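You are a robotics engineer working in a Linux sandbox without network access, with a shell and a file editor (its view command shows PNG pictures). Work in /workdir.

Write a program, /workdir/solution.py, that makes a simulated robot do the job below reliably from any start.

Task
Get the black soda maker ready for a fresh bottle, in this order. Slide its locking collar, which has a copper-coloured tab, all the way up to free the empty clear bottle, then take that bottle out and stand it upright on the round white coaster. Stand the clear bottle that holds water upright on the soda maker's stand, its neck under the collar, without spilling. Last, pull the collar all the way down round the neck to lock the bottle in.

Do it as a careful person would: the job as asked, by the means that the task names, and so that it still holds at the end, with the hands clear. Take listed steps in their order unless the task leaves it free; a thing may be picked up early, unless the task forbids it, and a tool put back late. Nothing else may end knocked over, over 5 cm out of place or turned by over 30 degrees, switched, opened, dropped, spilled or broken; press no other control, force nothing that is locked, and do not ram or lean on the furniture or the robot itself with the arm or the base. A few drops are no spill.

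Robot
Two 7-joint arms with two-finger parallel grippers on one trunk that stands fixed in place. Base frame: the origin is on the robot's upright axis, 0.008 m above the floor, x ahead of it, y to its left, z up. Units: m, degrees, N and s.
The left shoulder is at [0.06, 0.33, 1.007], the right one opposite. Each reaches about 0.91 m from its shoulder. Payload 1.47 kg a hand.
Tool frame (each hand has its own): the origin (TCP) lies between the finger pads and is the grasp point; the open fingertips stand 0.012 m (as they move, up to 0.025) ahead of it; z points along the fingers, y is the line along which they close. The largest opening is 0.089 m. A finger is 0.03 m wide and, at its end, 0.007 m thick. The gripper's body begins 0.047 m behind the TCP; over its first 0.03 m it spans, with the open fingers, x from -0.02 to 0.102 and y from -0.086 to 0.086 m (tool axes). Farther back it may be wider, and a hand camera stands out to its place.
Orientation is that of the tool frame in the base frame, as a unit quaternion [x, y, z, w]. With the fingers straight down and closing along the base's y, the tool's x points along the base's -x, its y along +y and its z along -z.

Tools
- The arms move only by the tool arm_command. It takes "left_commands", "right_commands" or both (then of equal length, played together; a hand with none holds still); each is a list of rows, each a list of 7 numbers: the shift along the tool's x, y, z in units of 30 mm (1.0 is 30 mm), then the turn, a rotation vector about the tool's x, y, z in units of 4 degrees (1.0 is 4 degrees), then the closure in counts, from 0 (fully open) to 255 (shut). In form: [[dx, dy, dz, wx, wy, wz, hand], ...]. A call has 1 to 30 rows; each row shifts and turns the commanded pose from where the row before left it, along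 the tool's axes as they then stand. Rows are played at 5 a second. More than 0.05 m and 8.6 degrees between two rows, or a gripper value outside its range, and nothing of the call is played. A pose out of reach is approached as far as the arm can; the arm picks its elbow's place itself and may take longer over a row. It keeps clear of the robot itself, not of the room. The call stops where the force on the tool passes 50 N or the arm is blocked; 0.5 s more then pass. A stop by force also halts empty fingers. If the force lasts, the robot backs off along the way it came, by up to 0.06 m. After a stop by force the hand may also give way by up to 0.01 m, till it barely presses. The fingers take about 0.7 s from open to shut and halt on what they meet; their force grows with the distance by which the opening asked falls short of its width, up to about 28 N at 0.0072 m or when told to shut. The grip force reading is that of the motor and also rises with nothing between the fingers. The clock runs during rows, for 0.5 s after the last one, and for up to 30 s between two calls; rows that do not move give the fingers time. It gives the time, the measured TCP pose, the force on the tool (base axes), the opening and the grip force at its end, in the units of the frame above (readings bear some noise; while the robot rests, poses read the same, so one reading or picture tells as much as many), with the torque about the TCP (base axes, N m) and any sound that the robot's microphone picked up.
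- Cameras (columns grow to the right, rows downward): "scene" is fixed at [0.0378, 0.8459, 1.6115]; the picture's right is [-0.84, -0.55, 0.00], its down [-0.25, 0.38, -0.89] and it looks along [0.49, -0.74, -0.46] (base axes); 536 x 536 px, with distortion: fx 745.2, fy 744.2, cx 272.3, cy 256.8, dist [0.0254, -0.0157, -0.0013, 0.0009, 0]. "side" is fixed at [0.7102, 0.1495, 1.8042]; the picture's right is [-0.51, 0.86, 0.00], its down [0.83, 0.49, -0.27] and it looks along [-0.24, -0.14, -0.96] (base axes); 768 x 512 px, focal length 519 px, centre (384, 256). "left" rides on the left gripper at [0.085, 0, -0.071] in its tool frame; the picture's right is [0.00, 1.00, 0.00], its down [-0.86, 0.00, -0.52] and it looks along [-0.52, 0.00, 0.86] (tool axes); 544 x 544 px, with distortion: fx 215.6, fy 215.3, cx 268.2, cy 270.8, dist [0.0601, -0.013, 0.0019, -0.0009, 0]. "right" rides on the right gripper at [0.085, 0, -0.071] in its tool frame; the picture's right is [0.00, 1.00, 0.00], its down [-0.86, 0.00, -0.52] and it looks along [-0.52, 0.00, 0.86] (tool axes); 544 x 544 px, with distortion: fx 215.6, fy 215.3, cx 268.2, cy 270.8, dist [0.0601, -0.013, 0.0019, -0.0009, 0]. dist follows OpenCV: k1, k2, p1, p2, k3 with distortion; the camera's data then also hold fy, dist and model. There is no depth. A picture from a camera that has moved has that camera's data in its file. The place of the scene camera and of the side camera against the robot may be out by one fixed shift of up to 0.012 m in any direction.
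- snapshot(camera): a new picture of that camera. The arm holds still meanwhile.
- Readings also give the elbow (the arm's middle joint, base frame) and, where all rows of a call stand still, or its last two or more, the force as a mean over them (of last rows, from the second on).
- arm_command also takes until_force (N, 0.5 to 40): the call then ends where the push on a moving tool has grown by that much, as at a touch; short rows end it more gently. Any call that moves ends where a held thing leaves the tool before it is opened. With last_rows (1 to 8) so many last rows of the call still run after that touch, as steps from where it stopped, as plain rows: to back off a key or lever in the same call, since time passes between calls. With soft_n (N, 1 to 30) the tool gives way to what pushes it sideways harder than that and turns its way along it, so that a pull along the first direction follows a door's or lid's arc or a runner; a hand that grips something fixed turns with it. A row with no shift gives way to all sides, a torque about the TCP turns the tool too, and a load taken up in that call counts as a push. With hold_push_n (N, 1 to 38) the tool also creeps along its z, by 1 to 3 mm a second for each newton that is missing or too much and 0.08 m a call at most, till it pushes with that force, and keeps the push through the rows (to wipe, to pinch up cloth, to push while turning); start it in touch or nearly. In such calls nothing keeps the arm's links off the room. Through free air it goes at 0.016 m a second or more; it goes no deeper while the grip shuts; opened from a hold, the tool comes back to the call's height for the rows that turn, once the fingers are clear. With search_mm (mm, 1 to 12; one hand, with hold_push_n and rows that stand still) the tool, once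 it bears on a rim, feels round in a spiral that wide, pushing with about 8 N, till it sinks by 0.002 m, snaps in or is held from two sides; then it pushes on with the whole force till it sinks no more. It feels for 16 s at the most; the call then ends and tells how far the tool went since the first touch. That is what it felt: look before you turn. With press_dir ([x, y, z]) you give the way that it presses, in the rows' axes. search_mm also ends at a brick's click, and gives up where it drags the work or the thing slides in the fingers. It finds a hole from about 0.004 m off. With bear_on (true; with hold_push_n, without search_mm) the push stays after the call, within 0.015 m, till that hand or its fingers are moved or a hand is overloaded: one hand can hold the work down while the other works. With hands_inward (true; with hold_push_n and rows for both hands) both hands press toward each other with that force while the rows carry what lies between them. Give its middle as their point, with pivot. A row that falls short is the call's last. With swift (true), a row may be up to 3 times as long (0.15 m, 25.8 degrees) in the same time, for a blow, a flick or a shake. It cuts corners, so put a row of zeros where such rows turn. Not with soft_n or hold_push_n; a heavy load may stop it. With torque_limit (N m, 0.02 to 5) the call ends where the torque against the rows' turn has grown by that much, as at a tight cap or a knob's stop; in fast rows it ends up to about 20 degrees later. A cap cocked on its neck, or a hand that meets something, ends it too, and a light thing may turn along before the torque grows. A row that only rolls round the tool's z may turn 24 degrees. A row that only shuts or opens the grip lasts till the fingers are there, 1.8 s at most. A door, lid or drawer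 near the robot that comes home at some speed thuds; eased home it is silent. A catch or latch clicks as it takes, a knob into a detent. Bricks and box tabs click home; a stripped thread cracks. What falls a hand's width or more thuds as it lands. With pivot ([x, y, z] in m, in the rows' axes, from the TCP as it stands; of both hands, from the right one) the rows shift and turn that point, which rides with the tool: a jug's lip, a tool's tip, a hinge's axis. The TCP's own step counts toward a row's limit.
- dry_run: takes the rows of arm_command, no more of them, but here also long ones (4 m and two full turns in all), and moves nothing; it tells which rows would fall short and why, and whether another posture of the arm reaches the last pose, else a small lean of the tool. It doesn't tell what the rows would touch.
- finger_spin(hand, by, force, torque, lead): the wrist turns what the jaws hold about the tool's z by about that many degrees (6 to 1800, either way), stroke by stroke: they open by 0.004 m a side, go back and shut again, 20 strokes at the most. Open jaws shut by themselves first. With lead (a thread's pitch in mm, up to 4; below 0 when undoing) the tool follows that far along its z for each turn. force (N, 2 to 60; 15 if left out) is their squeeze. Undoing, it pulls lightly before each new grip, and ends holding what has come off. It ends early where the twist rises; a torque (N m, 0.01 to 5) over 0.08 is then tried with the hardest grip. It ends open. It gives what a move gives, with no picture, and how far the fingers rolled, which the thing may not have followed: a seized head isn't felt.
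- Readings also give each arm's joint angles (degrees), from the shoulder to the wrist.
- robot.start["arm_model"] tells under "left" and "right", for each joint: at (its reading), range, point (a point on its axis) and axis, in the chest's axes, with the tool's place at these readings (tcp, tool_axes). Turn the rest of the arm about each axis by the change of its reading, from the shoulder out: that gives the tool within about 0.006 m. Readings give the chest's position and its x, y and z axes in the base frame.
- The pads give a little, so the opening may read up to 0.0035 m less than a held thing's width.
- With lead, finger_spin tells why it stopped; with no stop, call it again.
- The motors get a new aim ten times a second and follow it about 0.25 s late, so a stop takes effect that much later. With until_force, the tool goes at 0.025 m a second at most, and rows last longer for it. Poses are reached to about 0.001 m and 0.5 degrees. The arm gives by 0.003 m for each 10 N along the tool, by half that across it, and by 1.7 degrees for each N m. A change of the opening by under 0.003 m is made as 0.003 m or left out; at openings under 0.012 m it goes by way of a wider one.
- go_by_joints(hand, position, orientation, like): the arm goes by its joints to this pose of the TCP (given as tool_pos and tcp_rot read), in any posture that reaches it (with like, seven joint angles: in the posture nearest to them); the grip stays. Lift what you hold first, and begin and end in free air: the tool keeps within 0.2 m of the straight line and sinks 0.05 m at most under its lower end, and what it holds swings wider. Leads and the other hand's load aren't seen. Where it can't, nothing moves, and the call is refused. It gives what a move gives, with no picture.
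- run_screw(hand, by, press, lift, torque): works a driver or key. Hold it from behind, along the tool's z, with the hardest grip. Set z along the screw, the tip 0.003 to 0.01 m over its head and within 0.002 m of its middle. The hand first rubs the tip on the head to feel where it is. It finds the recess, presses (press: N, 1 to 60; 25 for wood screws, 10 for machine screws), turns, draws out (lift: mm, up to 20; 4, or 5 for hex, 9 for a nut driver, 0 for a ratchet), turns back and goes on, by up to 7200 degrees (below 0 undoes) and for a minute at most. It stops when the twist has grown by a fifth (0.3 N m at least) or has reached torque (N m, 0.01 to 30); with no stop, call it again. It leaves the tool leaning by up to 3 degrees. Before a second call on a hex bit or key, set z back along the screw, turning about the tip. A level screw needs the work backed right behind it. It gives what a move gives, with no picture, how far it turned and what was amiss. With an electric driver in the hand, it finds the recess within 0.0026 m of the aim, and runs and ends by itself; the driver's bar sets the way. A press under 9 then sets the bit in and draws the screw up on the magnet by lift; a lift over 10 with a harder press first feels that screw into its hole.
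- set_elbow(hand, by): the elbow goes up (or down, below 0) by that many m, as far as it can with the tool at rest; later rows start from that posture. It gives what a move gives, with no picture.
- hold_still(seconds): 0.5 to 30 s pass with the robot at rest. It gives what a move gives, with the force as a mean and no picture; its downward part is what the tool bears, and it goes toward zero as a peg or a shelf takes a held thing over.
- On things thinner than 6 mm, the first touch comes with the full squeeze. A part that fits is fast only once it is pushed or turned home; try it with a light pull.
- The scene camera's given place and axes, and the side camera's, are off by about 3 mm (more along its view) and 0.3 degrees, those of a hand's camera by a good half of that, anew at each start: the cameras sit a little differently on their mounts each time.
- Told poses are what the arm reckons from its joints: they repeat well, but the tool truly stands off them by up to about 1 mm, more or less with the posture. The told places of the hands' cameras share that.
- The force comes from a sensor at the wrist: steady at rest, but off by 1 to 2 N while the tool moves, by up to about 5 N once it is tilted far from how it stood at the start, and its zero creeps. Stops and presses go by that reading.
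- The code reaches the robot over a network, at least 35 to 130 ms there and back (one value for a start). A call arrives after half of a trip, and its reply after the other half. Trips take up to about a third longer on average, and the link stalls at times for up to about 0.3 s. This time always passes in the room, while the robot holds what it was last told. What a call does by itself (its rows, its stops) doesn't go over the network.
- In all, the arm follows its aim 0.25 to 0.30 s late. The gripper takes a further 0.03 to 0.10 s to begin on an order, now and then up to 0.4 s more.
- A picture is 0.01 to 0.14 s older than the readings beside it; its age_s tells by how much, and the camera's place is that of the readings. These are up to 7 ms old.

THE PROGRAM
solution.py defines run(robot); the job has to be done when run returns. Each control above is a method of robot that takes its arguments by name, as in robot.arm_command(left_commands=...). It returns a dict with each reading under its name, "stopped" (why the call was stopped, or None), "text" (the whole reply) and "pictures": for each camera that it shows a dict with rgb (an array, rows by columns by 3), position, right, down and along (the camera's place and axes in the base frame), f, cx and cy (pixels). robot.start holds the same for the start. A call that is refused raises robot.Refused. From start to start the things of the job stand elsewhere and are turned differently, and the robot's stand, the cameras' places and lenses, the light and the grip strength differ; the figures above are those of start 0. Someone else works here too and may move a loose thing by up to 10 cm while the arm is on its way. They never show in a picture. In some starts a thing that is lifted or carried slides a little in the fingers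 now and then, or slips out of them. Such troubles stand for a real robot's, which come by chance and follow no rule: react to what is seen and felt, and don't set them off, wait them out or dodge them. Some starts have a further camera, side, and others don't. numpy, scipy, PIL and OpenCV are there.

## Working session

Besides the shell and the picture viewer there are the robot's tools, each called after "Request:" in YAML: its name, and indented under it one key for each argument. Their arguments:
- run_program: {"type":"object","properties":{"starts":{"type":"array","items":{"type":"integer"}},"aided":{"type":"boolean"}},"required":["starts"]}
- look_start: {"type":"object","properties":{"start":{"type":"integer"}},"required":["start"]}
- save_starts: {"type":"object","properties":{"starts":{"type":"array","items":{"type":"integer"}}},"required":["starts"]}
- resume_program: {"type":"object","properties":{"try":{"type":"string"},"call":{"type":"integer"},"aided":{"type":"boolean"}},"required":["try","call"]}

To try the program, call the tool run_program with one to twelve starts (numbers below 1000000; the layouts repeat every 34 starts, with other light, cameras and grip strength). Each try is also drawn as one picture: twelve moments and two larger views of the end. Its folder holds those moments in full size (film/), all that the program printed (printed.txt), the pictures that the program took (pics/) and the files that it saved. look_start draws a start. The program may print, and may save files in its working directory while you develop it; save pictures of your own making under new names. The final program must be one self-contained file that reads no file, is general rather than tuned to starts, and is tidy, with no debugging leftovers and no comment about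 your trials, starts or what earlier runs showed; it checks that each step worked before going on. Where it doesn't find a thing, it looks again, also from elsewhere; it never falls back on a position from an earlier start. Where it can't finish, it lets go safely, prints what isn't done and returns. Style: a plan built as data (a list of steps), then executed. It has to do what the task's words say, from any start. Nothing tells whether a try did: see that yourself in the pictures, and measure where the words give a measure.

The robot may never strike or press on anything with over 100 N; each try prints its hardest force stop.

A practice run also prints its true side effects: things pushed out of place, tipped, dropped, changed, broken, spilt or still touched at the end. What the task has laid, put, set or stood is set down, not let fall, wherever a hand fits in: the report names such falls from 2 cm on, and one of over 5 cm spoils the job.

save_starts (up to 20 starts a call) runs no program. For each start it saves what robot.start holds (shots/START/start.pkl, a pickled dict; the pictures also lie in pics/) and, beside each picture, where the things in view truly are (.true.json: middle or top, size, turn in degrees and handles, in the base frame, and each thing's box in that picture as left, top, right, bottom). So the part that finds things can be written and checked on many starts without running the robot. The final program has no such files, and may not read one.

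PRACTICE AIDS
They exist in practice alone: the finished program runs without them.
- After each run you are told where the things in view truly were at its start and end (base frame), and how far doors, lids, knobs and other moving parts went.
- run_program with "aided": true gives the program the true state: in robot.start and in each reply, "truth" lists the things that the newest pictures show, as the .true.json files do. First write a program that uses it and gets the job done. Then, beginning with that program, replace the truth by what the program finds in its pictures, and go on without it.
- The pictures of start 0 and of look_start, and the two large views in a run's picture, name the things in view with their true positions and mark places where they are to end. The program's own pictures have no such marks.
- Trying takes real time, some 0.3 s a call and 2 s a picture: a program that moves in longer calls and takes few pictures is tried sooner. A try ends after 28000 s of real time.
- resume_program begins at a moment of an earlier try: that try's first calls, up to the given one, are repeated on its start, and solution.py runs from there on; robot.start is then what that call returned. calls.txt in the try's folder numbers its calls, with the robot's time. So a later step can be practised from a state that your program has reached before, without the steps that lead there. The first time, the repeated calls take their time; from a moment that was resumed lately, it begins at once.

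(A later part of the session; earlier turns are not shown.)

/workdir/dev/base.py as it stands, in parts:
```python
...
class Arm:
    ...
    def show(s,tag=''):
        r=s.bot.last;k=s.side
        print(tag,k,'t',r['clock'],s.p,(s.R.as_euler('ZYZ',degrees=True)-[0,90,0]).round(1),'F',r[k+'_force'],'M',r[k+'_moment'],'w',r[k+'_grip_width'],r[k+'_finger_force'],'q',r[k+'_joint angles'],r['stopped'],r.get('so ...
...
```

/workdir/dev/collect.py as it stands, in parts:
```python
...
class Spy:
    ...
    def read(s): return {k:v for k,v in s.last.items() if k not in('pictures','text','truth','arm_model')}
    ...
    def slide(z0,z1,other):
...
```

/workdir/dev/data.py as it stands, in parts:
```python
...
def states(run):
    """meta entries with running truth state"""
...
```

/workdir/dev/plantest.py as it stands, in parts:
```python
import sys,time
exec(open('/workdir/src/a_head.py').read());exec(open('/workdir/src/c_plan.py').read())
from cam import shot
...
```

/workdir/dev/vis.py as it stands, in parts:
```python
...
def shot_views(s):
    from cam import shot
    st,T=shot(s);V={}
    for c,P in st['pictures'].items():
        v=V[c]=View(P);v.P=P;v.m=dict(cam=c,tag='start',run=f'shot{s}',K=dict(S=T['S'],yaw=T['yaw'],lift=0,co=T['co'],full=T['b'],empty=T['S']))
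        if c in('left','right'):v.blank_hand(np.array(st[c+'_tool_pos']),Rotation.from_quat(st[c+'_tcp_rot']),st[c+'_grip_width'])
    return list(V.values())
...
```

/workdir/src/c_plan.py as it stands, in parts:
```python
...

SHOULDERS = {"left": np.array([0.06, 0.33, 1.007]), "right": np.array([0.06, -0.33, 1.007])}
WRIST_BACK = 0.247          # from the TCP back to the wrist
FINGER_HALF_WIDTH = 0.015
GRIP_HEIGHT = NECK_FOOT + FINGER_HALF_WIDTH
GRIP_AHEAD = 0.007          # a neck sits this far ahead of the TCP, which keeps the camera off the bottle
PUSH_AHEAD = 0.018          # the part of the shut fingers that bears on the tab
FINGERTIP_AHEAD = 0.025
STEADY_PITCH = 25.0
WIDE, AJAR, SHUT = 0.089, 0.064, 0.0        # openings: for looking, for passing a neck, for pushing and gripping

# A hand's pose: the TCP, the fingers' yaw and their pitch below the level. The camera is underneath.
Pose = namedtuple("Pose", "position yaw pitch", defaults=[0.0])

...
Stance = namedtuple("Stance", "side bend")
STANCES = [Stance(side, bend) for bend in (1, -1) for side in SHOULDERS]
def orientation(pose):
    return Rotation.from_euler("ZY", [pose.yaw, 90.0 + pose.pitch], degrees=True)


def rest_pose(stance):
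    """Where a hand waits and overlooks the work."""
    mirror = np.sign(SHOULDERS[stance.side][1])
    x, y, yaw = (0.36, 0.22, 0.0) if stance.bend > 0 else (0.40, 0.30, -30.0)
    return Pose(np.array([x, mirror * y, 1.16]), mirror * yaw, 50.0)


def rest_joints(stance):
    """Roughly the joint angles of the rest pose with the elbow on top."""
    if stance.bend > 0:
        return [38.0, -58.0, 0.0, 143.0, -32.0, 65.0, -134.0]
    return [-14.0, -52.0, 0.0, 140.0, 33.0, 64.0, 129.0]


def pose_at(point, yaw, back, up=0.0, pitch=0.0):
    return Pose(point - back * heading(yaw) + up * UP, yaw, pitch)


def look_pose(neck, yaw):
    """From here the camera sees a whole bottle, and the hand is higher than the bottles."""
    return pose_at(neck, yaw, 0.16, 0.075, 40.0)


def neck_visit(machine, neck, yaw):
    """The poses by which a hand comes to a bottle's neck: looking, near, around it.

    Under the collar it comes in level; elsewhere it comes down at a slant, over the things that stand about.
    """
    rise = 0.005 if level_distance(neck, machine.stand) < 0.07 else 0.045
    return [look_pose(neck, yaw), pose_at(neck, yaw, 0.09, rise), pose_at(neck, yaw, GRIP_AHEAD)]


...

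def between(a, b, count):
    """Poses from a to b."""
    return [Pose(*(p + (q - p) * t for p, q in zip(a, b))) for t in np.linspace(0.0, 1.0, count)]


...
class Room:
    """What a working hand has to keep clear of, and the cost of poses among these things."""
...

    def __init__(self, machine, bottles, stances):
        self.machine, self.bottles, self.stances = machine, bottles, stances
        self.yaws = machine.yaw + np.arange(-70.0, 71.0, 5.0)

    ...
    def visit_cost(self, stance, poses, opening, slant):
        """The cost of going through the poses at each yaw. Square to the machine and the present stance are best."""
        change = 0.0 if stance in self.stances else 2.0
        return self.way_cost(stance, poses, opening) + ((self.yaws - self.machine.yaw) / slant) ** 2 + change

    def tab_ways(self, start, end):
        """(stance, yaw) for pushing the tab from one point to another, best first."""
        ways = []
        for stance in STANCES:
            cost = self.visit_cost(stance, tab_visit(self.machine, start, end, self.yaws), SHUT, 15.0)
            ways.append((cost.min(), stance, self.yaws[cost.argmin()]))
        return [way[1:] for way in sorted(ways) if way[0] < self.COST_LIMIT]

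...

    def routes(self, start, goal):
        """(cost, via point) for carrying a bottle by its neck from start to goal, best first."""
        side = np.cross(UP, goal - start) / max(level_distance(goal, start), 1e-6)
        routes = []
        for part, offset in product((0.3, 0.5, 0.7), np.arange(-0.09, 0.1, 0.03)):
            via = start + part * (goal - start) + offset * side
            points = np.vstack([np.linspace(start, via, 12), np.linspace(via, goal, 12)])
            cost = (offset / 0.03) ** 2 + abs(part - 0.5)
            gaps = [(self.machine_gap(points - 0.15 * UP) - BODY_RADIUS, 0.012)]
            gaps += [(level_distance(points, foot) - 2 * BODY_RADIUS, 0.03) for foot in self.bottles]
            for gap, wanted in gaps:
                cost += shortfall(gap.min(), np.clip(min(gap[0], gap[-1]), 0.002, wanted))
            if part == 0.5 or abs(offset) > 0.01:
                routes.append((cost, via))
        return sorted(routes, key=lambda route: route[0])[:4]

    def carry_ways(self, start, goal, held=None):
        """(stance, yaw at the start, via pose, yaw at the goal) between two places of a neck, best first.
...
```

View /workdir/v/m.png

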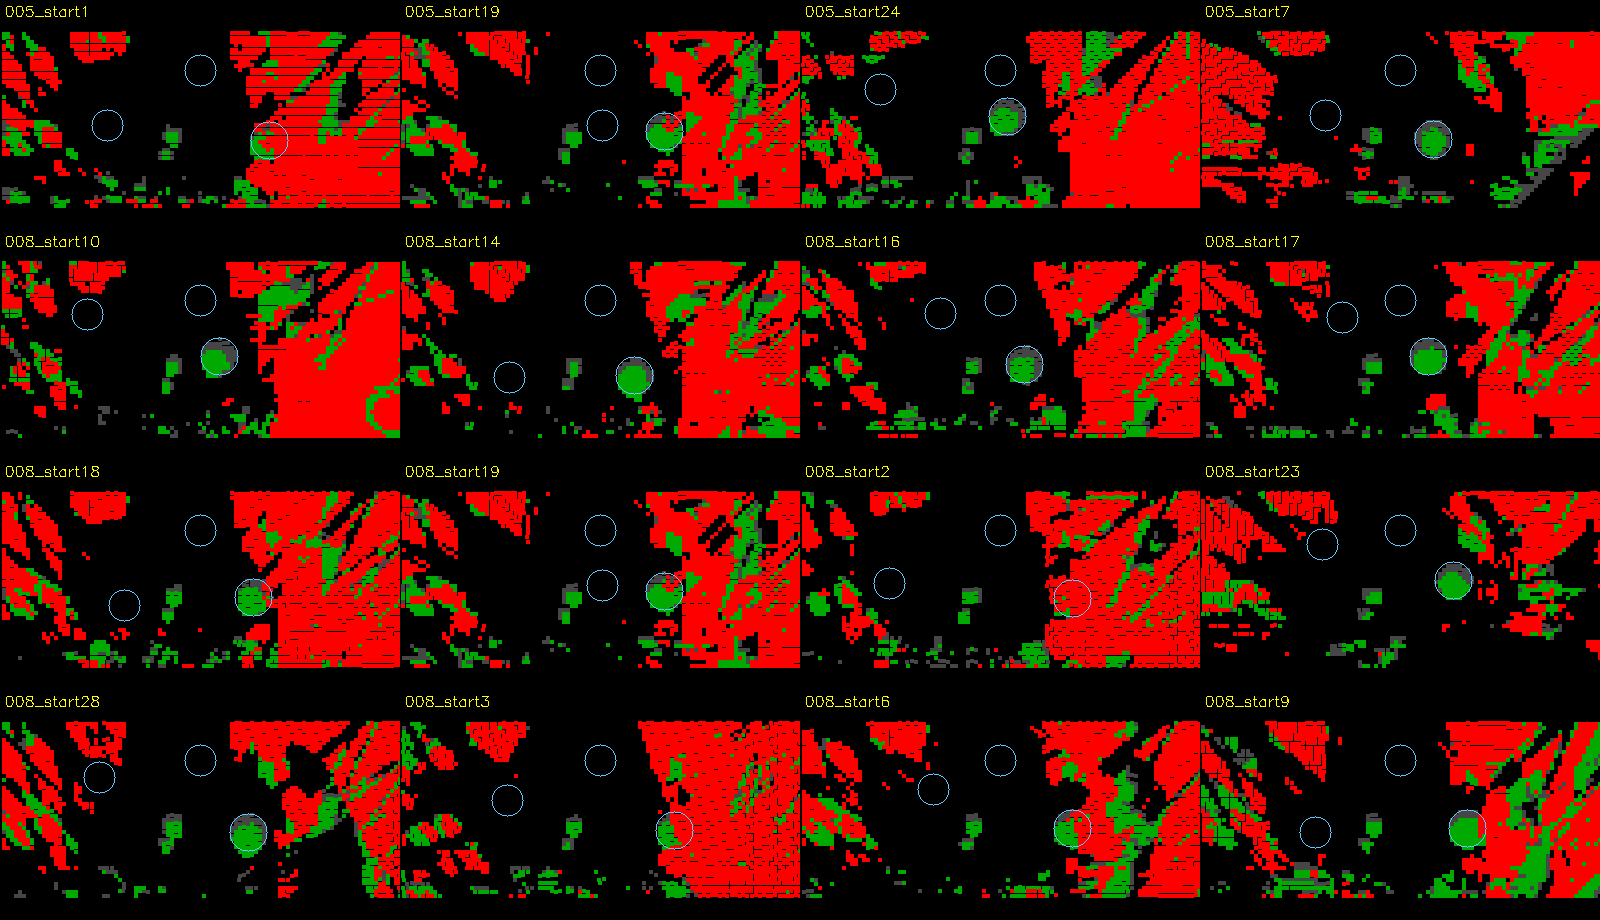

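```bash
cd /workdir && python3 - <<'E'
import sys;sys.path.insert(0,'dev')
from vis import *
for r in ('005_start1','005_start7','008_start10','008_start17','008_start28'):
  S=states(r)
  for n in('empty','full'):
    o=[]
    for t in('around','lifted','via','over','open'):
        m=[m for m in S if m['tag']==n+' '+t][0];c=m['cam'];rd=m['read'];R=Rotation.from_quat(rd[c+'_tcp_rot']);e=R.as_euler('ZYZ',degrees=True)-[0,90,0]
        o.append('%s z%.1f f%.0f p%.1f r%.1f'%(t[:3],1e3*(rd[c+'_tool_pos'][2]-m['K']['S'][2]),1e3*(m['K'][n][2]-m['K']['S'][2]),e[1],e[2]))
    print(r[9:],n[0],' | '.join(o))
E
grep -h -o "stopped in row.*" runs/00[3467]*/printed.txt | sed 's/[0-9]\+/N/g' | awk '{print length, $0}' | sort -rn | head -1 | cut -c1-400; grep -h WEIGHT runs/008*/printed.txt | cut -c8-11 | tr '\n' ' '
```

```text
1 e aro z241.0 f0 p-0.5 r-0.0 | lif z247.6 f7 p-0.5 r0.1 | via z247.1 f6 p-0.5 r0.1 | ove z247.1 f6 p-0.4 r0.1 | ope z227.3 f-14 p-0.4 r0.1
1 f aro z220.5 f-20 p0.0 r0.0 | lif z246.8 f7 p0.0 r0.0 | via z246.5 f6 p-0.0 r-0.2 | ove z248.1 f8 p0.0 r0.0 | ope z239.1 f0 p0.0 r0.0
7 e aro z241.1 f0 p-0.2 r0.1 | lif z248.0 f7 p-0.3 r0.0 | via z247.2 f6 p-0.2 r0.1 | ove z246.5 f6 p-0.1 r0.1 | ope z227.2 f-14 p-0.3 r0.2
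7 f aro z220.2 f-20 p-0.2 r-0.0 | lif z246.6 f7 p0.0 r0.0 | via z246.4 f7 p0.0 r0.0 | ove z246.6 f7 p0.0 r0.0 | ope z239.9 f0 p0.0 r0.0
10 e aro z240.3 f0 p-0.3 r-0.1 | lif z247.3 f7 p-0.3 r0.0 | via z246.7 f6 p-0.5 r-0.1 | ove z246.8 f6 p-0.3 r-0.1 | ope z226.2 f-14 p-0.4 r-0.1
10 f aro z218.8 f-20 p0.1 r-0.0 | lif z245.9 f6 p0.0 r0.0 | via z246.1 f7 p0.1 r-0.0 | ove z247.2 f7 p0.0 r0.0 | ope z238.3 f0 p0.1 r0.0
17 e aro z240.9 f0 p-0.6 r0.1 | lif z248.4 f7 p-0.6 r0.2 | via z246.8 f6 p-0.6 r0.1 | ove z246.0 f5 p-0.6 r0.2 | ope z227.6 f-14 p-0.6 r0.1
17 f aro z220.1 f-20 p-0.1 r-0.0 | lif z246.5 f7 p0.0 r0.0 | via z247.1 f7 p-0.2 r0.1 | ove z247.0 f7 p0.0 r0.1 | ope z240.3 f0 p-0.1 r0.1
28 e aro z240.6 f0 p-0.5 r0.2 | lif z247.2 f6 p-0.5 r0.3 | via z246.5 f5 p-0.5 r0.3 | ove z245.5 f4 p-0.5 r0.3 | ope z227.0 f-14 p-0.7 r0.3
28 f aro z219.5 f-20 p0.0 r0.0 | lif z246.2 f6 p0.2 r0.0 | via z245.9 f6 p0.2 r0.2 | ove z246.2 f7 p0.3 r-0.2 | ope z239.3 f0 p0.0 r0.0
166 stopped in row N (right hand): the force on the tool changed by as much as was asked; the commanded pose now lies on the row's line, as far along as the tool got None
1.5 7.0 1.3 6.8 1.5 6.99 7.0 1.7 7.19 1.4 7.2 1.20 7.4 
```

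```bash
cd /workdir && cp -r src /tmp/src_old && cat > src/a_head.py <<'E'
"""Swap the bottle in a soda maker: collar up, empty bottle onto the coaster, water bottle in, collar down.

Things are found by fitting their outlines to the edges in the pictures. The hands work level, camera
underneath: shut fingers push the collar's tab, and the bottles are carried by their necks.
The steps are listed in PLAN, at the end. Units are m, degrees and N.
"""
from collections import Counter, namedtuple
from functools import cached_property
from itertools import combinations, product

import cv2
import numpy as np
from scipy.spatial import ConvexHull
from scipy.spatial.transform import Rotation

UP = np.array([0.0, 0.0, 1.0])
EMPTY, FULL, COASTER = "empty bottle", "water bottle", "coaster"

# A bottle and the coaster, measured from the middle of their feet.
BODY_RADIUS, NECK_RADIUS = 0.0403, 0.020
CUP_TOP, WATER_LEVEL, BODY_TOP, NECK_FOOT, BOTTLE_TOP = 0.026, 0.1175, 0.160, 0.225, 0.245
COASTER_RADIUS, COASTER_HEIGHT = 0.048, 0.006

# The soda maker, measured from the middle of its stand: x into the machine, y to the left, z up.
STAND_HEIGHT, HEAD_TOP = 0.020, 0.396
TAB_BOTTOM, TAB_TOP = 0.2405, 0.2515        # with the collar down
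COLLAR_TRAVEL = 0.036

# The hand.
FINGER_HALF_WIDTH, FINGERTIP_AHEAD = 0.015, 0.025
WIDE, AJAR, SHUT = 0.089, 0.064, 0.0        # openings: for looking, for passing a neck, for pushing and gripping


class Setback(Exception):
    """A step did not go as meant; it may be tried again after a fresh look."""


def heading(yaw):
    """Level unit vector(s) for yaw angle(s)."""
    angle = np.radians(yaw)
    return np.stack([np.cos(angle), np.sin(angle), np.zeros_like(angle)], -1)


def wrapped(angle):
    return (angle + 180.0) % 360.0 - 180.0


def at_height(point, height):
    return np.array([point[0], point[1], height])


def level_distance(a, b):
    return np.linalg.norm((np.asarray(a) - b)[..., :2], axis=-1)


def nearest(points, others):
    """For each point, the level distance to the nearest of the others."""
    return level_distance(np.asarray(points)[..., None, :], others).min(-1, initial=1.0)


def grid(reach, step):
    """Level shifts that cover a square."""
    count = int(np.ceil(reach / step - 0.5))
    return step * np.array([(x, y, 0) for x, y in product(range(-count, count + 1), repeat=2)])


class Place:
    """A thing's position and yaw, and the lift of its sliding parts.

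    The soda maker's position is the middle of its stand's top, its yaw the one at which a hand faces it.
    """

    def __init__(self, position, yaw=0.0, lift=0.0):
        self.position, self.yaw, self.lift = np.array(position, float), yaw, lift
        self.axes = np.array([heading(yaw), heading(yaw + 90.0), UP])

    def changed(self, by):
        """The place after a change of (x, y, z, yaw, lift)."""
        return Place(self.position + by[:3], self.yaw + by[3], self.lift + by[4])

    def to_base(self, points):
        return self.position + np.asarray(points) @ self.axes

    def to_local(self, points):
        return (np.asarray(points) - self.position) @ self.axes.T


E
cat > src/b_vision.py <<'E'
# ---------------------------------------------------------------- pictures and outlines

FAINT_EDGE = 3.0            # grey levels per pixel


def sample(image, pixels):
    """An image's values at an array of pixels; 0 outside it."""
    rows = np.float32(pixels).reshape(len(pixels), -1, 2)
    return cv2.remap(image, rows, None, cv2.INTER_LINEAR).reshape(pixels.shape[:-1] + image.shape[2:])


class View:
    """A picture with its camera."""

    def __init__(self, picture):
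        self.eye = np.array(picture["position"], float)
        self.axes = np.array([picture[name] for name in ("right", "down", "along")], float)
        self.focal = np.array([picture["f"], picture.get("fy", picture["f"])])
        self.centre = np.array([picture["cx"], picture["cy"]])
        self.distortion = np.array(picture.get("dist", np.zeros(5)), float)
        self.rgb = np.array(picture["rgb"], np.float32)
        self.clear = np.ones(self.rgb.shape[:2], np.float32)        # 0 where the camera's own hand is in the way
        self.edge_maps = {}

    def project(self, points):
        x, y, depth = np.moveaxis((points - self.eye) @ self.axes.T, -1, 0)
        depth = np.maximum(depth, 0.45 * np.hypot(x, y) + 1e-9)     # puts what is behind outside the picture
        x, y = x / depth, y / depth
        k1, k2, p1, p2, k3 = self.distortion
        r2 = x * x + y * y
        gain = 1.0 + r2 * (k1 + r2 * (k2 + r2 * k3)) + 2.0 * (p1 * y + p2 * x)
        return np.stack([x * gain + p2 * r2, y * gain + p1 * r2], -1) * self.focal + self.centre

    def ray(self, pixel):
        (fx, fy), (cx, cy) = self.focal, self.centre
        matrix = np.array([[fx, 0.0, cx], [0.0, fy, cy], [0.0, 0.0, 1.0]])
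        ray = np.append(cv2.undistortPoints(np.array([[pixel]], float), matrix, self.distortion), 1.0) @ self.axes
        return ray / np.linalg.norm(ray)

    def blank_hand(self, position, rotation, width):
        """Leave out the part of the picture that the camera's own palm and fingers fill."""
        inner = width / 2 - 0.002
        joints = [(inner + 0.010, FINGERTIP_AHEAD - 1.5 * width ** 2), (inner + 0.018, -0.025), (inner + 0.042, -0.060)]
        parts = [[(x, side * y, z) for x in (-0.017, 0.017) for outer, z in link for y in (inner, outer)]
                 for side in (-1, 1) for link in zip(joints, joints[1:])]
        palm = list(product((-0.020, 0.030), (-0.090, 0.090), (-0.060, -0.047)))
        for corners in parts + [palm]:
            pixels = self.project(position + rotation.apply(corners))
            cv2.fillConvexPoly(self.clear, cv2.convexHull(np.int32(pixels)), 0.0)

    @cached_property
    def colours(self):
        """Hue, saturation and value, with the room's light taken as white."""
        smooth = cv2.GaussianBlur(self.rgb, (0, 0), 0.8)
        low, high = smooth.min(-1), smooth.max(-1)
        pale = (low > 0.7 * high) & (low >= np.percentile(low, 75))
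        white = np.median(smooth[pale], 0) if pale.any() else 255.0
        return cv2.cvtColor(smooth / white, cv2.COLOR_RGB2HSV)

    def edge_map(self, blur):
        """Edges as vectors at twice the angle of their normals, so that a jumble of them cancels out."""
        if blur not in self.edge_maps:
            smooth = cv2.GaussianBlur(self.rgb, (0, 0), 0.6)
            dx, dy = (cv2.Scharr(smooth, -1, *order, scale=1 / 32) for order in ((1, 0), (0, 1)))
            parts = np.dstack([part.mean(-1) for part in (dx * dx - dy * dy, 2 * dx * dy, dx * dx + dy * dy)])
            strongest = cv2.dilate(cv2.GaussianBlur(parts[..., 2], (0, 0), 0.8), np.ones((3, 3)))
            edges = parts[..., :2] * (self.clear / (strongest + FAINT_EDGE ** 2))[..., None]
            self.edge_maps[blur] = cv2.GaussianBlur(edges, (0, 0), blur)
        return self.edge_maps[blur]


class Solid:
    """A convex part of a thing: a rounded rectangle, stacked at (height, inset) levels."""

    def __init__(self, front, back, half_width, corner, levels, facets=3, clear=False, slides=False):
        self.clear, self.slide = clear, slides * UP
        centres = [(back - corner, 1), (front + corner, 1), (front + corner, -1), (back - corner, -1)]
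        hull = ConvexHull([(x, side * (half_width - corner), height) + (corner - inset) * heading(90 * quarter + angle)
                           for height, inset in levels for quarter, (x, side) in enumerate(centres)
                           for angle in np.linspace(0.0, 90.0, facets + 1)])
        self.planes = np.unique(hull.equations.round(6), axis=0)
        pieces = []
        for face, opposite in product(range(len(hull.simplices)), range(3)):
            other = hull.neighbors[face, opposite]
            normals = hull.equations[[face, other], :3]
            if face < other and normals[0] @ normals[1] < 0.9999:
                a, b = hull.points[np.delete(hull.simplices[face], opposite)]
                count = int(np.linalg.norm(b - a) / 0.004) + 1
                pieces += [(a + (b - a) * (i + 0.5) / count, (b - a) / count, normals) for i in range(count)]
        self.points, self.spans, self.normals = (np.array(column) for column in zip(*pieces))
        self.sharp = self.normals.prod(1).sum(-1) < 0.5
        self.seen_through = clear & (self.normals[..., 2].max(1) > 0.99)

    def edges(self, eye, lift):
        """The pieces of edge that show from the eye: their middles, their spans and the way that they slide."""
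        facing = np.einsum("nkj,nj->nk", self.normals, eye - lift * self.slide - self.points) > 0
        shown = (facing[:, 0] != facing[:, 1]) | (self.sharp & (facing[:, 0] | self.seen_through))
        return self.points[shown], self.spans[shown], np.tile(self.slide, (shown.sum(), 1))

    def hides(self, points, eye, lift):
        """Which of the points lie in the solid or, unless it is clear, behind it."""
        outside = (points - lift * self.slide) @ self.planes[:, :3].T + self.planes[:, 3] + 0.0005
        if self.clear:
            return outside.max(1) < -0.002
        rate = (eye - points) @ self.planes[:, :3].T + 1e-12
        crossing = -outside / rate
        return np.where(rate < 0, crossing, 0.0).max(1) < np.where(rate > 0, crossing, 1.0).min(1)


def round_solid(*levels, **kind):
    """A solid of (height, radius) levels."""
    widest = max(radius for _, radius in levels)
    return Solid(-widest, widest, widest, widest, [(height, widest - radius) for height, radius in levels], 8, **kind)


class Outline:
    """The pieces of edge that a view shows of a shape (a list of solids) at about the given place."""

    def __init__(self, shape, place, view):
        self.view = view
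        eye = place.to_local(view.eye)
        self.points, spans, self.slides = map(np.vstack, zip(*[solid.edges(eye, place.lift) for solid in shape]))
        shown = ~np.any([solid.hides(self.points + place.lift * self.slides, eye, place.lift) for solid in shape], 0)
        along = self.pixels(place, spans / 2) - self.pixels(place, -spans / 2)
        lengths = np.linalg.norm(along, axis=1)
        kept = shown & (sample(view.clear, self.pixels(place)) > 0.99) & (lengths > 0.1)
        self.share = kept.sum() / max(shown.sum(), 1)
        self.points, self.slides, self.lengths = self.points[kept], self.slides[kept], np.minimum(lengths[kept], 8.0)
        self.along = along[kept] / lengths[kept, None]
        self.across = self.along[:, ::-1] * [1.0, -1.0]

    def positions(self, place, offsets=0.0):
        return place.to_base(self.points + offsets + place.lift * self.slides)

    def pixels(self, place, offsets=0.0):
        return self.view.project(self.positions(place, offsets))

    def crossings(self, place):
        """Where each piece lies, in pixels across its own direction."""
        return (self.pixels(place) * self.across).sum(1)

    def agreement(self, place, shifts, slack):
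        positions, (x, y) = self.positions(place), self.across.T
        blur = max(round(slack * self.view.focal[0] / np.linalg.norm(positions - self.view.eye, axis=1).mean()), 1)
        edges = sample(self.view.edge_map(blur), self.view.project(positions + shifts[:, None])) * blur ** 0.7
        return np.average(edges[..., 0] * (x * x - y * y) + edges[..., 1] * 2 * x * y, 1, self.lengths)

    def edges_nearby(self, place, reach):
        """Crossings and strengths of the picture's edges within reach (pixels) to either side of each piece."""
        steps = np.arange(-reach - 1.0, reach + 1.1, 0.5)
        lines = self.pixels(place)[:, None] + steps[:, None] * self.across[:, None]
        colours = np.mean([sample(self.view.rgb, lines + shift * self.along[:, None]) for shift in range(-2, 3)], 0)
        slopes = np.sqrt(((colours[:, 2:] - colours[:, :-2]) ** 2).mean(-1))
        before, here, after = slopes[:, :-2], slopes[:, 1:-1], slopes[:, 2:]
        peaks = (here > before) & (here >= after) & (sample(self.view.clear, lines[:, 2:-2]) > 0.99)
        offsets = steps[2:-2] + 0.25 * peaks * (after - before) / np.maximum(2 * here - before - after, 1e-6)
        strengths = peaks * here ** 2 / (here * here.max(1, keepdims=True) + FAINT_EDGE ** 2)
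        return self.crossings(place)[:, None] + offsets, strengths


def outlines_of(shape, place, views):
    return [outline for outline in (Outline(shape, place, view) for view in views) if outline.share > 0]


def agreement(shape, place, views, shifts=np.zeros((1, 3)), slack=0.0):
    """For each shift of a shape's place, how well the edges within the slack run along its outline (up to 1)."""
    total, weight = np.zeros(len(shifts)), 0.05 * len(views)
    for outline in outlines_of(shape, place, views):
        total += outline.share * outline.agreement(place, shifts, slack)
        weight += outline.share
    return total / weight


def fit(shape, guess, views, leeway, widths):
    """The place near the guess where the shape's outline lies on edges.

    leeway tells how far each of x, y, z, yaw and lift may be out. Edges pull the outline from less and less far
    away: widths, in pixels.
    """
    steps = np.diag(leeway)[np.flatnonzero(leeway)]
    place, change = guess, np.zeros(len(steps))
    for width in widths:
        outlines = outlines_of(shape, place, views)
        if not outlines:
            break

        def crossings(at):
            return np.concatenate([outline.crossings(at) for outline in outlines])

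        edges, strengths = np.hstack([outline.edges_nearby(place, np.ceil(2.5 * width)) for outline in outlines])
        lengths = np.concatenate([outline.lengths for outline in outlines])
        rates = 100 * (np.array([crossings(place.changed(step / 100)) for step in steps]) - crossings(place))
        for _ in range(6):
            ways = edges - crossings(place)[:, None]
            pulls = strengths * np.exp(-0.5 * (ways / width) ** 2)
            best = np.arange(len(ways)), pulls.argmax(1)
            weighted = rates * pulls[best] * lengths / (20 * width ** 2)
            change += np.linalg.solve(weighted @ rates.T + np.eye(len(steps)), weighted @ ways[best] - change)
            place = guess.changed(change @ steps)
    return place


def best_fit(shape, guesses, views, leeway, widths, least):
    """The best of the fits from these guesses, or None where its agreement is under the least."""
    places = [fit(shape, guess, views, leeway, widths) for guess in guesses]
    scores = [agreement(shape, place, views)[0] for place in places]
    return places[np.argmax(scores)] if max(scores, default=0.0) >= least else None


E
cat > src/b2_find.py <<'E'
# ---------------------------------------------------------------- finding the things

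SODA_MAKER = [
    Solid(-0.038, 0.155, 0.061, 0.036, [(0.3046, 0.0), (0.376, 0.0057), (HEAD_TOP, 0.018)]),    # head
    Solid(0.049, 0.157, 0.067, 0.039, [(-0.003, 0.0), (0.306, 0.006)]),                         # column
    Solid(-0.049, 0.157, 0.0665, 0.010, [(-0.0145, 0.0), (-0.004, 0.0), (-0.001, 0.003)]),      # base
    Solid(0.0865, 0.097, 0.0672, 0.0, [(0.027, 0.0), (0.275, 0.0)]),                            # copper strips
    Solid(-0.060, -0.020, 0.019, 0.0, [(0.241, 0.0), (0.250, 0.0)], slides=True),               # tab
    round_solid((0.2284, 0.0357), (0.2348, 0.0357), slides=True),                               # collar's flange
    round_solid((0.233, 0.0302), (0.310, 0.0302), slides=True)]                                 # collar
TAB_MIDDLE = np.array([-0.050, 0.0, 0.2455])
IN_MACHINE = np.array([*product((0.075, 0.135), (-0.04, 0.04), np.arange(0.0, 0.38, 0.06)),
                       *product((-0.015, 0.03), (-0.04, 0.04), (0.32, 0.37))])
AROUND_MACHINE = np.array([*product((-0.04, 0.06, 0.16), (-0.10, 0.10), (0.22, 0.29, 0.36, 0.43))])

BOTTLE = [round_solid((CUP_TOP, BODY_RADIUS), (BODY_TOP, BODY_RADIUS), (0.240, 0.0157), clear=True),
          round_solid((0.210, NECK_RADIUS), (BOTTLE_TOP, NECK_RADIUS), clear=True)]
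SHAPES = {EMPTY: BOTTLE,
          FULL: BOTTLE + [round_solid((CUP_TOP, BODY_RADIUS), (WATER_LEVEL, BODY_RADIUS), clear=True)],
          COASTER: [round_solid((0.0, COASTER_RADIUS), (COASTER_HEIGHT, COASTER_RADIUS))]}


def distinct(scored, gap, count):
    """The best few places of (score, place) pairs that are no nearer to each other than the gap."""
    places = []
    for _, place in sorted(scored, key=lambda pair: -pair[0]):
        if len(places) < count and all(np.linalg.norm(place.position - other.position) > gap for other in places):
            places.append(place)
    return places


def copper_rays(view):
    """Directions to the small copper-coloured patches of a picture."""
    copper = cv2.inRange(view.colours, (22.0, 0.3, 0.2), (55.0, 1.0, 9.0)) & np.uint8(view.clear)
    _, _, sizes, middles = cv2.connectedComponentsWithStats(copper)
    patches = [(area, view.ray(middle)) for (_, _, width, height, area), middle in zip(sizes, middles)
               if area >= 6 and max(width, height) < 0.3 * view.focal[0]]
    return [ray for _, ray in sorted(patches, key=lambda patch: -patch[0])[:30]]


def copper_points(views):
    """Points near the robot where the rays to copper patches from two views meet."""
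    points = []
    for (a, u), (b, v) in combinations([(view.eye, ray) for view in views for ray in copper_rays(view)], 2):
        if a is not b and abs(u @ v) < 0.985:
            s, t = np.linalg.solve([[1.0, -u @ v], [u @ v, -1.0]], [(b - a) @ u, (b - a) @ v])
            p, q = a + s * u, b + t * v
            if min(s, t) > 0.1 and np.linalg.norm(p - q) < 0.02 and level_distance(p, 0.0) < 1.2:
                points.append((p + q) / 2)
    return points


def dark_share(views, points):
    """For each row of points, the share that looks black, of those that the views show."""
    pixels = [view.project(points) for view in views]
    seen = np.array([sample(view.clear, at) for view, at in zip(views, pixels)])
    dark = np.array([sample(view.colours, at)[..., 2] < 0.45 for view, at in zip(views, pixels)])
    return ((dark * seen).sum((0, 2)) + 2.0) / (seen.sum((0, 2)) + 4.0)


def machine_guesses(views):
    """Likely places of the soda maker: copper at the tab, and a black body that stands out."""
    guesses = []
    for tab in copper_points(views):
        yaws = np.degrees(np.arctan2(tab[1], tab[0])) + np.arange(-90.0, 91.0, 9.0)
        places = [Place(Place(tab, yaw).to_base(-TAB_MIDDLE), yaw) for yaw in yaws]
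        body, around = (dark_share(views, np.array([place.to_base(points) for place in places]))
                        for points in (IN_MACHINE, AROUND_MACHINE))
        contrast = 2 * body - around
        guesses.append((contrast.max(), places[contrast.argmax()]))
    return [place.changed([0.0, 0.0, -lift, 0.0, lift])
            for place in distinct(guesses, 0.012, 8) for lift in np.linspace(0.0, COLLAR_TRAVEL, 3)]


def find_machine(guesses, views):
    return best_fit(SODA_MAKER, guesses, views, [0.02, 0.02, 0.02, 10.0, 0.01], (8.0, 4.0, 2.0, 1.2), 0.3)


def find_machine_again(last, views):
    """The soda maker at or close to its last place, with the collar at any height; or None."""
    guesses = [Place(last.position, last.yaw, lift) for lift in np.linspace(0.0, COLLAR_TRAVEL, 5)]
    guesses += [Place(last.position + shift, last.yaw, last.lift) for shift in grid(0.012, 0.012)]
    return best_fit(SODA_MAKER, guesses, views, [0.008, 0.008, 0.004, 0.7, 0.005], (5.0, 2.5, 1.2), 0.3)


def camera_shift(machine, view):
    """How far a fixed camera is from its given place, going by the soda maker in its picture."""
    seen = best_fit(SODA_MAKER, [machine], [view], [0.008, 0.008, 0.008, 0.0, 0.0], (8.0, 4.0, 2.0, 1.2), 0.22)
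    return machine.position - seen.position if seen else np.zeros(3)


def find_standing(shape, views, areas, allowed, least):
    """The foot of an upright round thing in one of the areas, level discs given as (middle, radius); or None."""
    step = 0.005
    shifts, scored = grid(6 * step, step), []
    for middle, radius in areas:
        for tile in middle + grid(radius, 13 * step):
            feet = tile + shifts
            possible = allowed(feet) & (level_distance(feet, middle) <= radius)
            if possible.any():
                scores = agreement(shape, Place(tile), views, shifts[possible], step / 2)
                scored.append((scores.max(), Place(feet[possible][scores.argmax()])))
    place = best_fit(shape, distinct(scored, step, 4), views, [0.005, 0.005, 0.0015, 0.0, 0.0], (3.0, 2.0, 1.2), least)
    return place.position if place else None


def find_held(view, foot):
    """The foot of the bottle between the fingers, which may have slid from where it is expected; or None."""
    guesses = [Place(foot + shift - drop * UP) for shift in grid(0.004, 0.004)[::2] for drop in (0.0, 0.006, 0.012)]
    place = best_fit(BOTTLE, guesses, [view], [0.004, 0.004, 0.004, 0.0, 0.0], (8.0, 4.0, 2.0), 0.12)
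    return place.position if place else None


def find_clutter(views, machine):
    """Points just over the black table top that look light or coloured from nearly all sides."""
    local = grid(0.45, 0.01)
    points = machine.to_base(local)
    seen, bare = np.zeros((2, len(points)))
    for view in views:
        pixels = view.project(points)
        hidden = np.any([solid.hides(local, machine.to_local(view.eye), machine.lift) for solid in SODA_MAKER], 0)
        shown = (sample(view.clear, pixels) > 0.99) & ~hidden
        _, saturation, value = sample(view.colours, pixels).T
        seen += shown
        bare += shown & (value < 0.5) & (saturation * value < 0.12)
    return points[(bare < 0.3 * seen) & (local[:, 0] < 0.12)]


E
mv src/b2_find.py src/b_wfind.py
python3 - <<'E'
s=open('src/c_plan.py').read()
s=s.replace('machine.stand','machine.position')
a=s.index('SHOULDERS = ');b=s.index("# A hand's pose")
s=s[:a]+'''SHOULDERS = {"left": np.array([0.06, 0.33, 1.007]), "right": np.array([0.06, -0.33, 1.007])}
WRIST_BACK = 0.247          # from the TCP back to the wrist
GRIP_HEIGHT = NECK_FOOT + FINGER_HALF_WIDTH
GRIP_AHEAD = 0.007          # a neck sits this far ahead of the TCP, which keeps the camera off the bottle
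PUSH_AHEAD = 0.018          # the part of the shut fingers that bears on the tab
PUSH_X, STEADY_X = -0.054, -0.006       # where fingers bear on the tab, and on the head, short of its button
MACHINE_BOXES = [((-0.035, -0.063, 0.303), (0.160, 0.063, 0.415)),      # head
                 ((0.055, -0.063, -0.020), (0.160, 0.063, 0.303))]      # column

'''+s[b:]
a=s.index("    rise = 0.005");b=s.index('def between')
s=s[:a]+'''    rise, pitch = (0.005, 0.0) if level_distance(neck, machine.position) < 0.07 else (0.035, 20.0)
    return [look_pose(neck, yaw), pose_at(neck, yaw, 0.09, rise, pitch), pose_at(neck, yaw, GRIP_AHEAD)]


def push_height(lift, direction):
    """The height over the stand of fingers that bear on the tab: from below (direction 1) or from above (-1)."""
    return lift + (TAB_BOTTOM if direction > 0 else TAB_TOP) - direction * FINGER_HALF_WIDTH


def tab_visit(machine, direction, yaw):
    """The poses of a push at the tab: looking, near, just off the tab, at the collar's stop, drawn back."""
    start = machine.to_base([PUSH_X, 0.0, push_height(machine.lift, direction) - 0.009 * direction])
    end = machine.to_base([PUSH_X, 0.0, push_height(COLLAR_TRAVEL * (direction > 0), direction)])
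    return [look_pose(machine.position + GRIP_HEIGHT * UP, yaw), pose_at(start, yaw, 0.07),
            pose_at(start, yaw, PUSH_AHEAD), pose_at(end, yaw, PUSH_AHEAD), pose_at(end, yaw, 0.07, -0.006 * direction)]


def top_visit(machine, yaw, pitch):
    """The poses by which the lower edge of shut fingertips comes down on the machine's head: away, over, in it."""
    cosine, sine, _ = heading(pitch)
    back, up = FINGERTIP_AHEAD * cosine - FINGER_HALF_WIDTH * sine, FINGERTIP_AHEAD * sine + FINGER_HALF_WIDTH * cosine
    return [pose_at(machine.to_base([STEADY_X, 0.0, HEAD_TOP]), yaw, back + away, up + over, pitch)
            for away, over in ((0.10, 0.05), (0.0, 0.02), (0.0, -0.012))]


'''+s[b:]
s=s.replace('''def look_pose(neck, yaw):''','''def raised(pose, by):
    return pose._replace(position=pose.position + by * UP)


def look_pose(neck, yaw):''')
s=s.replace('''    def __init__(self, machine, bottles, stances):
        self.machine, self.bottles, self.stances = machine, bottles, stances''','''    def __init__(self, machine, bottles, clutter, stances):
        self.machine, self.bottles, self.clutter, self.stances = machine, bottles, clutter, stances''')
a=s.index("    def tab_ways");b=s.index('    def routes')
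s=s[:a]+'''    def visit_ways(self, poses):
        """(stance, yaw) for going through poses, given for all the yaws, with shut fingers; best first."""
        ways = []
        for stance in STANCES:
            cost = self.visit_cost(stance, poses, SHUT, 15.0)
            ways.append((cost.min(), stance, self.yaws[cost.argmin()]))
        return [way[1:] for way in sorted(ways) if way[0] < self.COST_LIMIT]

'''+s[b:]
s=s.replace('''            if part == 0.5 or''','''            room = nearest(points, self.clutter)
            cost += min(max(min(room[0], room[-1], BODY_RADIUS + 0.01) - room.min(), 0.0) / 0.003, 8.0)
            if part == 0.5 or''')
open('src/c_plan.py','w').write(s)
E
cat > src/d_hand.py <<'E'
# ---------------------------------------------------------------- moving a hand

FAST, CARRYING, GENTLE, CREEPING = 0.15, 0.05, 0.025, 0.01      # mean speeds, m/s


class Hand:
    """One arm with its gripper. Keeps the commanded pose, as the rows of a command are steps from it."""

    def __init__(self, robot, readings, side):
        self.robot, self.readings, self.side = robot, readings, side
        self.stance = Stance(side, 1 if readings[side + "_joint angles"][6] < 0 else -1)
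        self.aim = self.position, self.rotation
        self.opening = WIDE
        self.resting = False
        self.way_out = []       # the poses that lead from the work into free air

    @property
    def position(self):
        return np.array(self.readings[self.side + "_tool_pos"])

    @property
    def rotation(self):
        return Rotation.from_quat(self.readings[self.side + "_tcp_rot"])

    @property
    def width(self):
        return self.readings[self.side + "_grip_width"]

    @property
    def pose(self):
        """The commanded pose."""
        x, y, z = self.aim[1].apply(UP)
        return Pose(self.aim[0], np.degrees(np.arctan2(y, x)), np.degrees(np.arctan2(-z, np.hypot(x, y))))

    def view(self, reply=None):
        """The hand camera's picture in the latest reply, or a new one."""
        view = View((reply or self.robot.snapshot(camera=self.side))["pictures"][self.side])
        view.blank_hand(self.position, self.rotation, self.width)
        return view

    def load(self):
        """The downward force on the hand at rest."""
        self.readings.update(self.robot.hold_still(seconds=0.5))
        return -self.readings[self.side + "_force"][2]

    def row(self, step=np.zeros(6)):
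        return np.ravel(step).tolist() + [round(255 * (1.0 - self.opening / WIDE))]

    def rows(self, poses, speed=None):
        """Rows that ease from each pose to the next; without a speed, one long row for each."""
        position, rotation = self.aim
        rows = []
        for pose in poses:
            shift, turn = pose.position - position, (orientation(pose) * rotation.inv()).as_rotvec()
            count = int(5 * max(np.linalg.norm(shift), 0.31 * np.linalg.norm(turn)) / speed) + 1 if speed else 1
            time = np.linspace(0.0, 1.0, count + 1)
            for part in np.diff(time * time * (3 - 2 * time) if speed and speed > GENTLE else time):
                rows.append(self.row(rotation.inv().apply([part * shift / 0.03, part * np.degrees(turn) / 4.0])))
                rotation = Rotation.from_rotvec(part * turn) * rotation
            position = pose.position
        return rows

    def can_follow(self, poses):
        return "fall short" not in self.robot.dry_run(**{self.side + "_commands": self.rows(poses)})["text"]

    def play(self, rows, **guards):
        """Returns why the rows were stopped, or None."""
        for first in range(0, len(rows), 30):
            commands = {self.side + "_commands": rows[first:first + 30]}
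            self.readings.update(self.robot.arm_command(**commands, **guards))
            if self.readings["stopped"]:
                self.aim = self.position, self.rotation
                break
        return self.readings["stopped"]

    def move(self, pose, speed, **guards):
        """A move that may meet something. Returns why it was stopped, or None."""
        rows = self.rows([pose], speed)
        self.aim, self.resting = (pose.position, orientation(pose)), False
        return self.play(rows, **guards)

    def go(self, pose, speed, **guards):
        """A move that nothing should stop. A second one makes up for what is missing, as after a press."""
        for _ in range(2):
            if self.move(pose, speed, **guards):
                raise Setback(f"the {self.side} hand met something on its way")
            if np.linalg.norm(self.position - pose.position) < 0.008:
                return
            self.aim = self.position, self.rotation
        raise Setback(f"the {self.side} hand fell short of its aim")

    def enter(self, pose, speed, **guards):
        """Go on into the work, and note the way back."""
        self.way_out.insert(0, self.pose)
        self.go(pose, speed, **guards)

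    def step_back(self):
        self.go(self.way_out.pop(0), CARRYING if self.way_out else FAST)

    def set_opening(self, opening):
        self.opening = opening
        self.play([self.row()] * 3)

    def rest(self, stance=None):
        """Leave the work, go to the rest pose and take up the stance there."""
        while self.way_out:
            self.step_back()
        self.opening = WIDE
        if not self.resting and self.move(rest_pose(self.stance), FAST):
            raise Setback(f"the {self.side} hand met something on its way")
        if not self.resting or stance not in (None, self.stance):
            stance = stance or self.stance
            pose = rest_pose(stance)
            self.readings.update(self.robot.go_by_joints(
                hand=self.side, position=pose.position.tolist(), orientation=orientation(pose).as_quat().tolist(),
                like=rest_joints(stance)))
            self.stance, self.aim, self.resting = stance, (pose.position, orientation(pose)), True


E
cat > src/e_job.py <<'E'
# ---------------------------------------------------------------- keeping track of the things

LOOKOUTS = [(-20.0, -12.0), (20.0, 12.0)]       # turns (yaw, pitch) from the rest pose, for looking again
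MOVED = 0.015                                   # a thing that is seen this far from its last place was moved


class Scene:
    """Where the things are, as last seen."""

    def __init__(self, robot):
        self.robot = robot
        self.shifts = {name: None for name in ("scene", "side") if name in robot.start["pictures"]}
        self.machine = None
        self.feet = {}
        self.clutter = None
        self.collar = 0             # 1 or -1 once the collar has been felt and seen at its upper or lower stop
        self.in_place = set()       # the bottles that a close look has shown at their goals

    @property
    def stand(self):
        return self.machine.position

    def on_table(self, point):
        return at_height(point, self.stand[2] - STAND_HEIGHT)

    def goal(self, name):
        return self.stand if name == FULL else self.on_table(self.feet[COASTER]) + COASTER_HEIGHT * UP

    def ground(self, point):
        """The foot of a bottle that stands at or under this point."""
        for top in (self.goal(FULL), self.goal(EMPTY)):
            if level_distance(point, top) < COASTER_RADIUS:
                return at_height(point, top[2])
        return self.on_table(point)

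    def neck(self, point):
        return self.ground(point) + GRIP_HEIGHT * UP

    def fixed_views(self):
        views = []
        for name in self.shifts:
            views.append(View(self.robot.snapshot(camera=name)["pictures"][name]))
            if self.machine:
                if self.shifts[name] is None:
                    self.shifts[name] = camera_shift(self.machine, views[-1])
                views[-1].eye += self.shifts[name]
        return views

    def note_machine(self, place):
        """The stand's height stays as it was first seen or last felt."""
        if place is None:
            raise Setback("the soda maker was not found")
        self.machine = Place(at_height(place.position, (self.machine or place).position[2]), place.yaw, place.lift)

    def see_machine(self, views):
        self.note_machine(find_machine_again(self.machine, views))

    def see(self, name, views, least=0.24):
        """Find the coaster or a bottle, at or around its last place. Returns how far from there it is."""
        last = self.feet.get(name, self.stand)
        areas = [(self.on_table(last), 0.16 if name in self.feet else 0.5)]
        others = [foot for other, foot in self.feet.items() if COASTER not in (name, other) and other != name]
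        if name != COASTER:
            areas += [(top, 0.04) for top in (self.goal(FULL), self.goal(EMPTY)) if level_distance(top, last) < 0.16]

        def allowed(feet):
            ahead = self.machine.to_local(feet)[:, 0]
            return (-0.33 < ahead) & (ahead < 0.13) & (nearest(feet, np.reshape(others, (-1, 3))) > 1.8 * BODY_RADIUS)

        foot = find_standing(SHAPES[name], views, areas, allowed, least)
        if foot is None:
            raise Setback(f"the {name} was not found")
        self.feet[name] = foot
        return level_distance(foot, last)

    def see_all(self, hand_views):
        """Find everything, and forget what no longer holds."""
        again = self.machine and find_machine_again(self.machine, hand_views)
        self.note_machine(again or find_machine(machine_guesses(hand_views + self.fixed_views()), hand_views))
        views = hand_views + self.fixed_views()
        self.feet.setdefault(EMPTY, self.stand)
        for name in (COASTER, FULL, EMPTY):
            self.see(name, views)
        clutter = find_clutter(views, self.machine)
        self.clutter = clutter[nearest(clutter, list(self.feet.values())) > COASTER_RADIUS + 0.015]
        self.in_place = {name for name in self.in_place if level_distance(self.feet[name], self.goal(name)) < MOVED}
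        if abs(self.machine.lift - COLLAR_TRAVEL * (self.collar > 0)) > 0.006:
            self.collar = 0

    def gap_to_work(self, points):
        """How far points are from the ground that a hand needs to free the empty bottle and take it to the coaster."""
        ends = self.machine.to_base([-0.25, 0.0, 0.0]), self.feet[COASTER]
        return nearest(points, np.vstack([np.linspace(self.stand, end, 20) for end in ends]))

    def free_spots(self):
        """Bare places of the table beside the machine, roomiest first."""
        spots = self.machine.to_base([*product(np.arange(-0.12, -0.03, 0.02), np.arange(-0.26, 0.27, 0.02), [0.0])])
        room = np.minimum(nearest(spots, self.clutter), self.gap_to_work(spots) - 0.09)
        return [self.on_table(spots[index]) for index in np.argsort(-room) if room[index] > BODY_RADIUS + 0.02]


# ---------------------------------------------------------------- the steps

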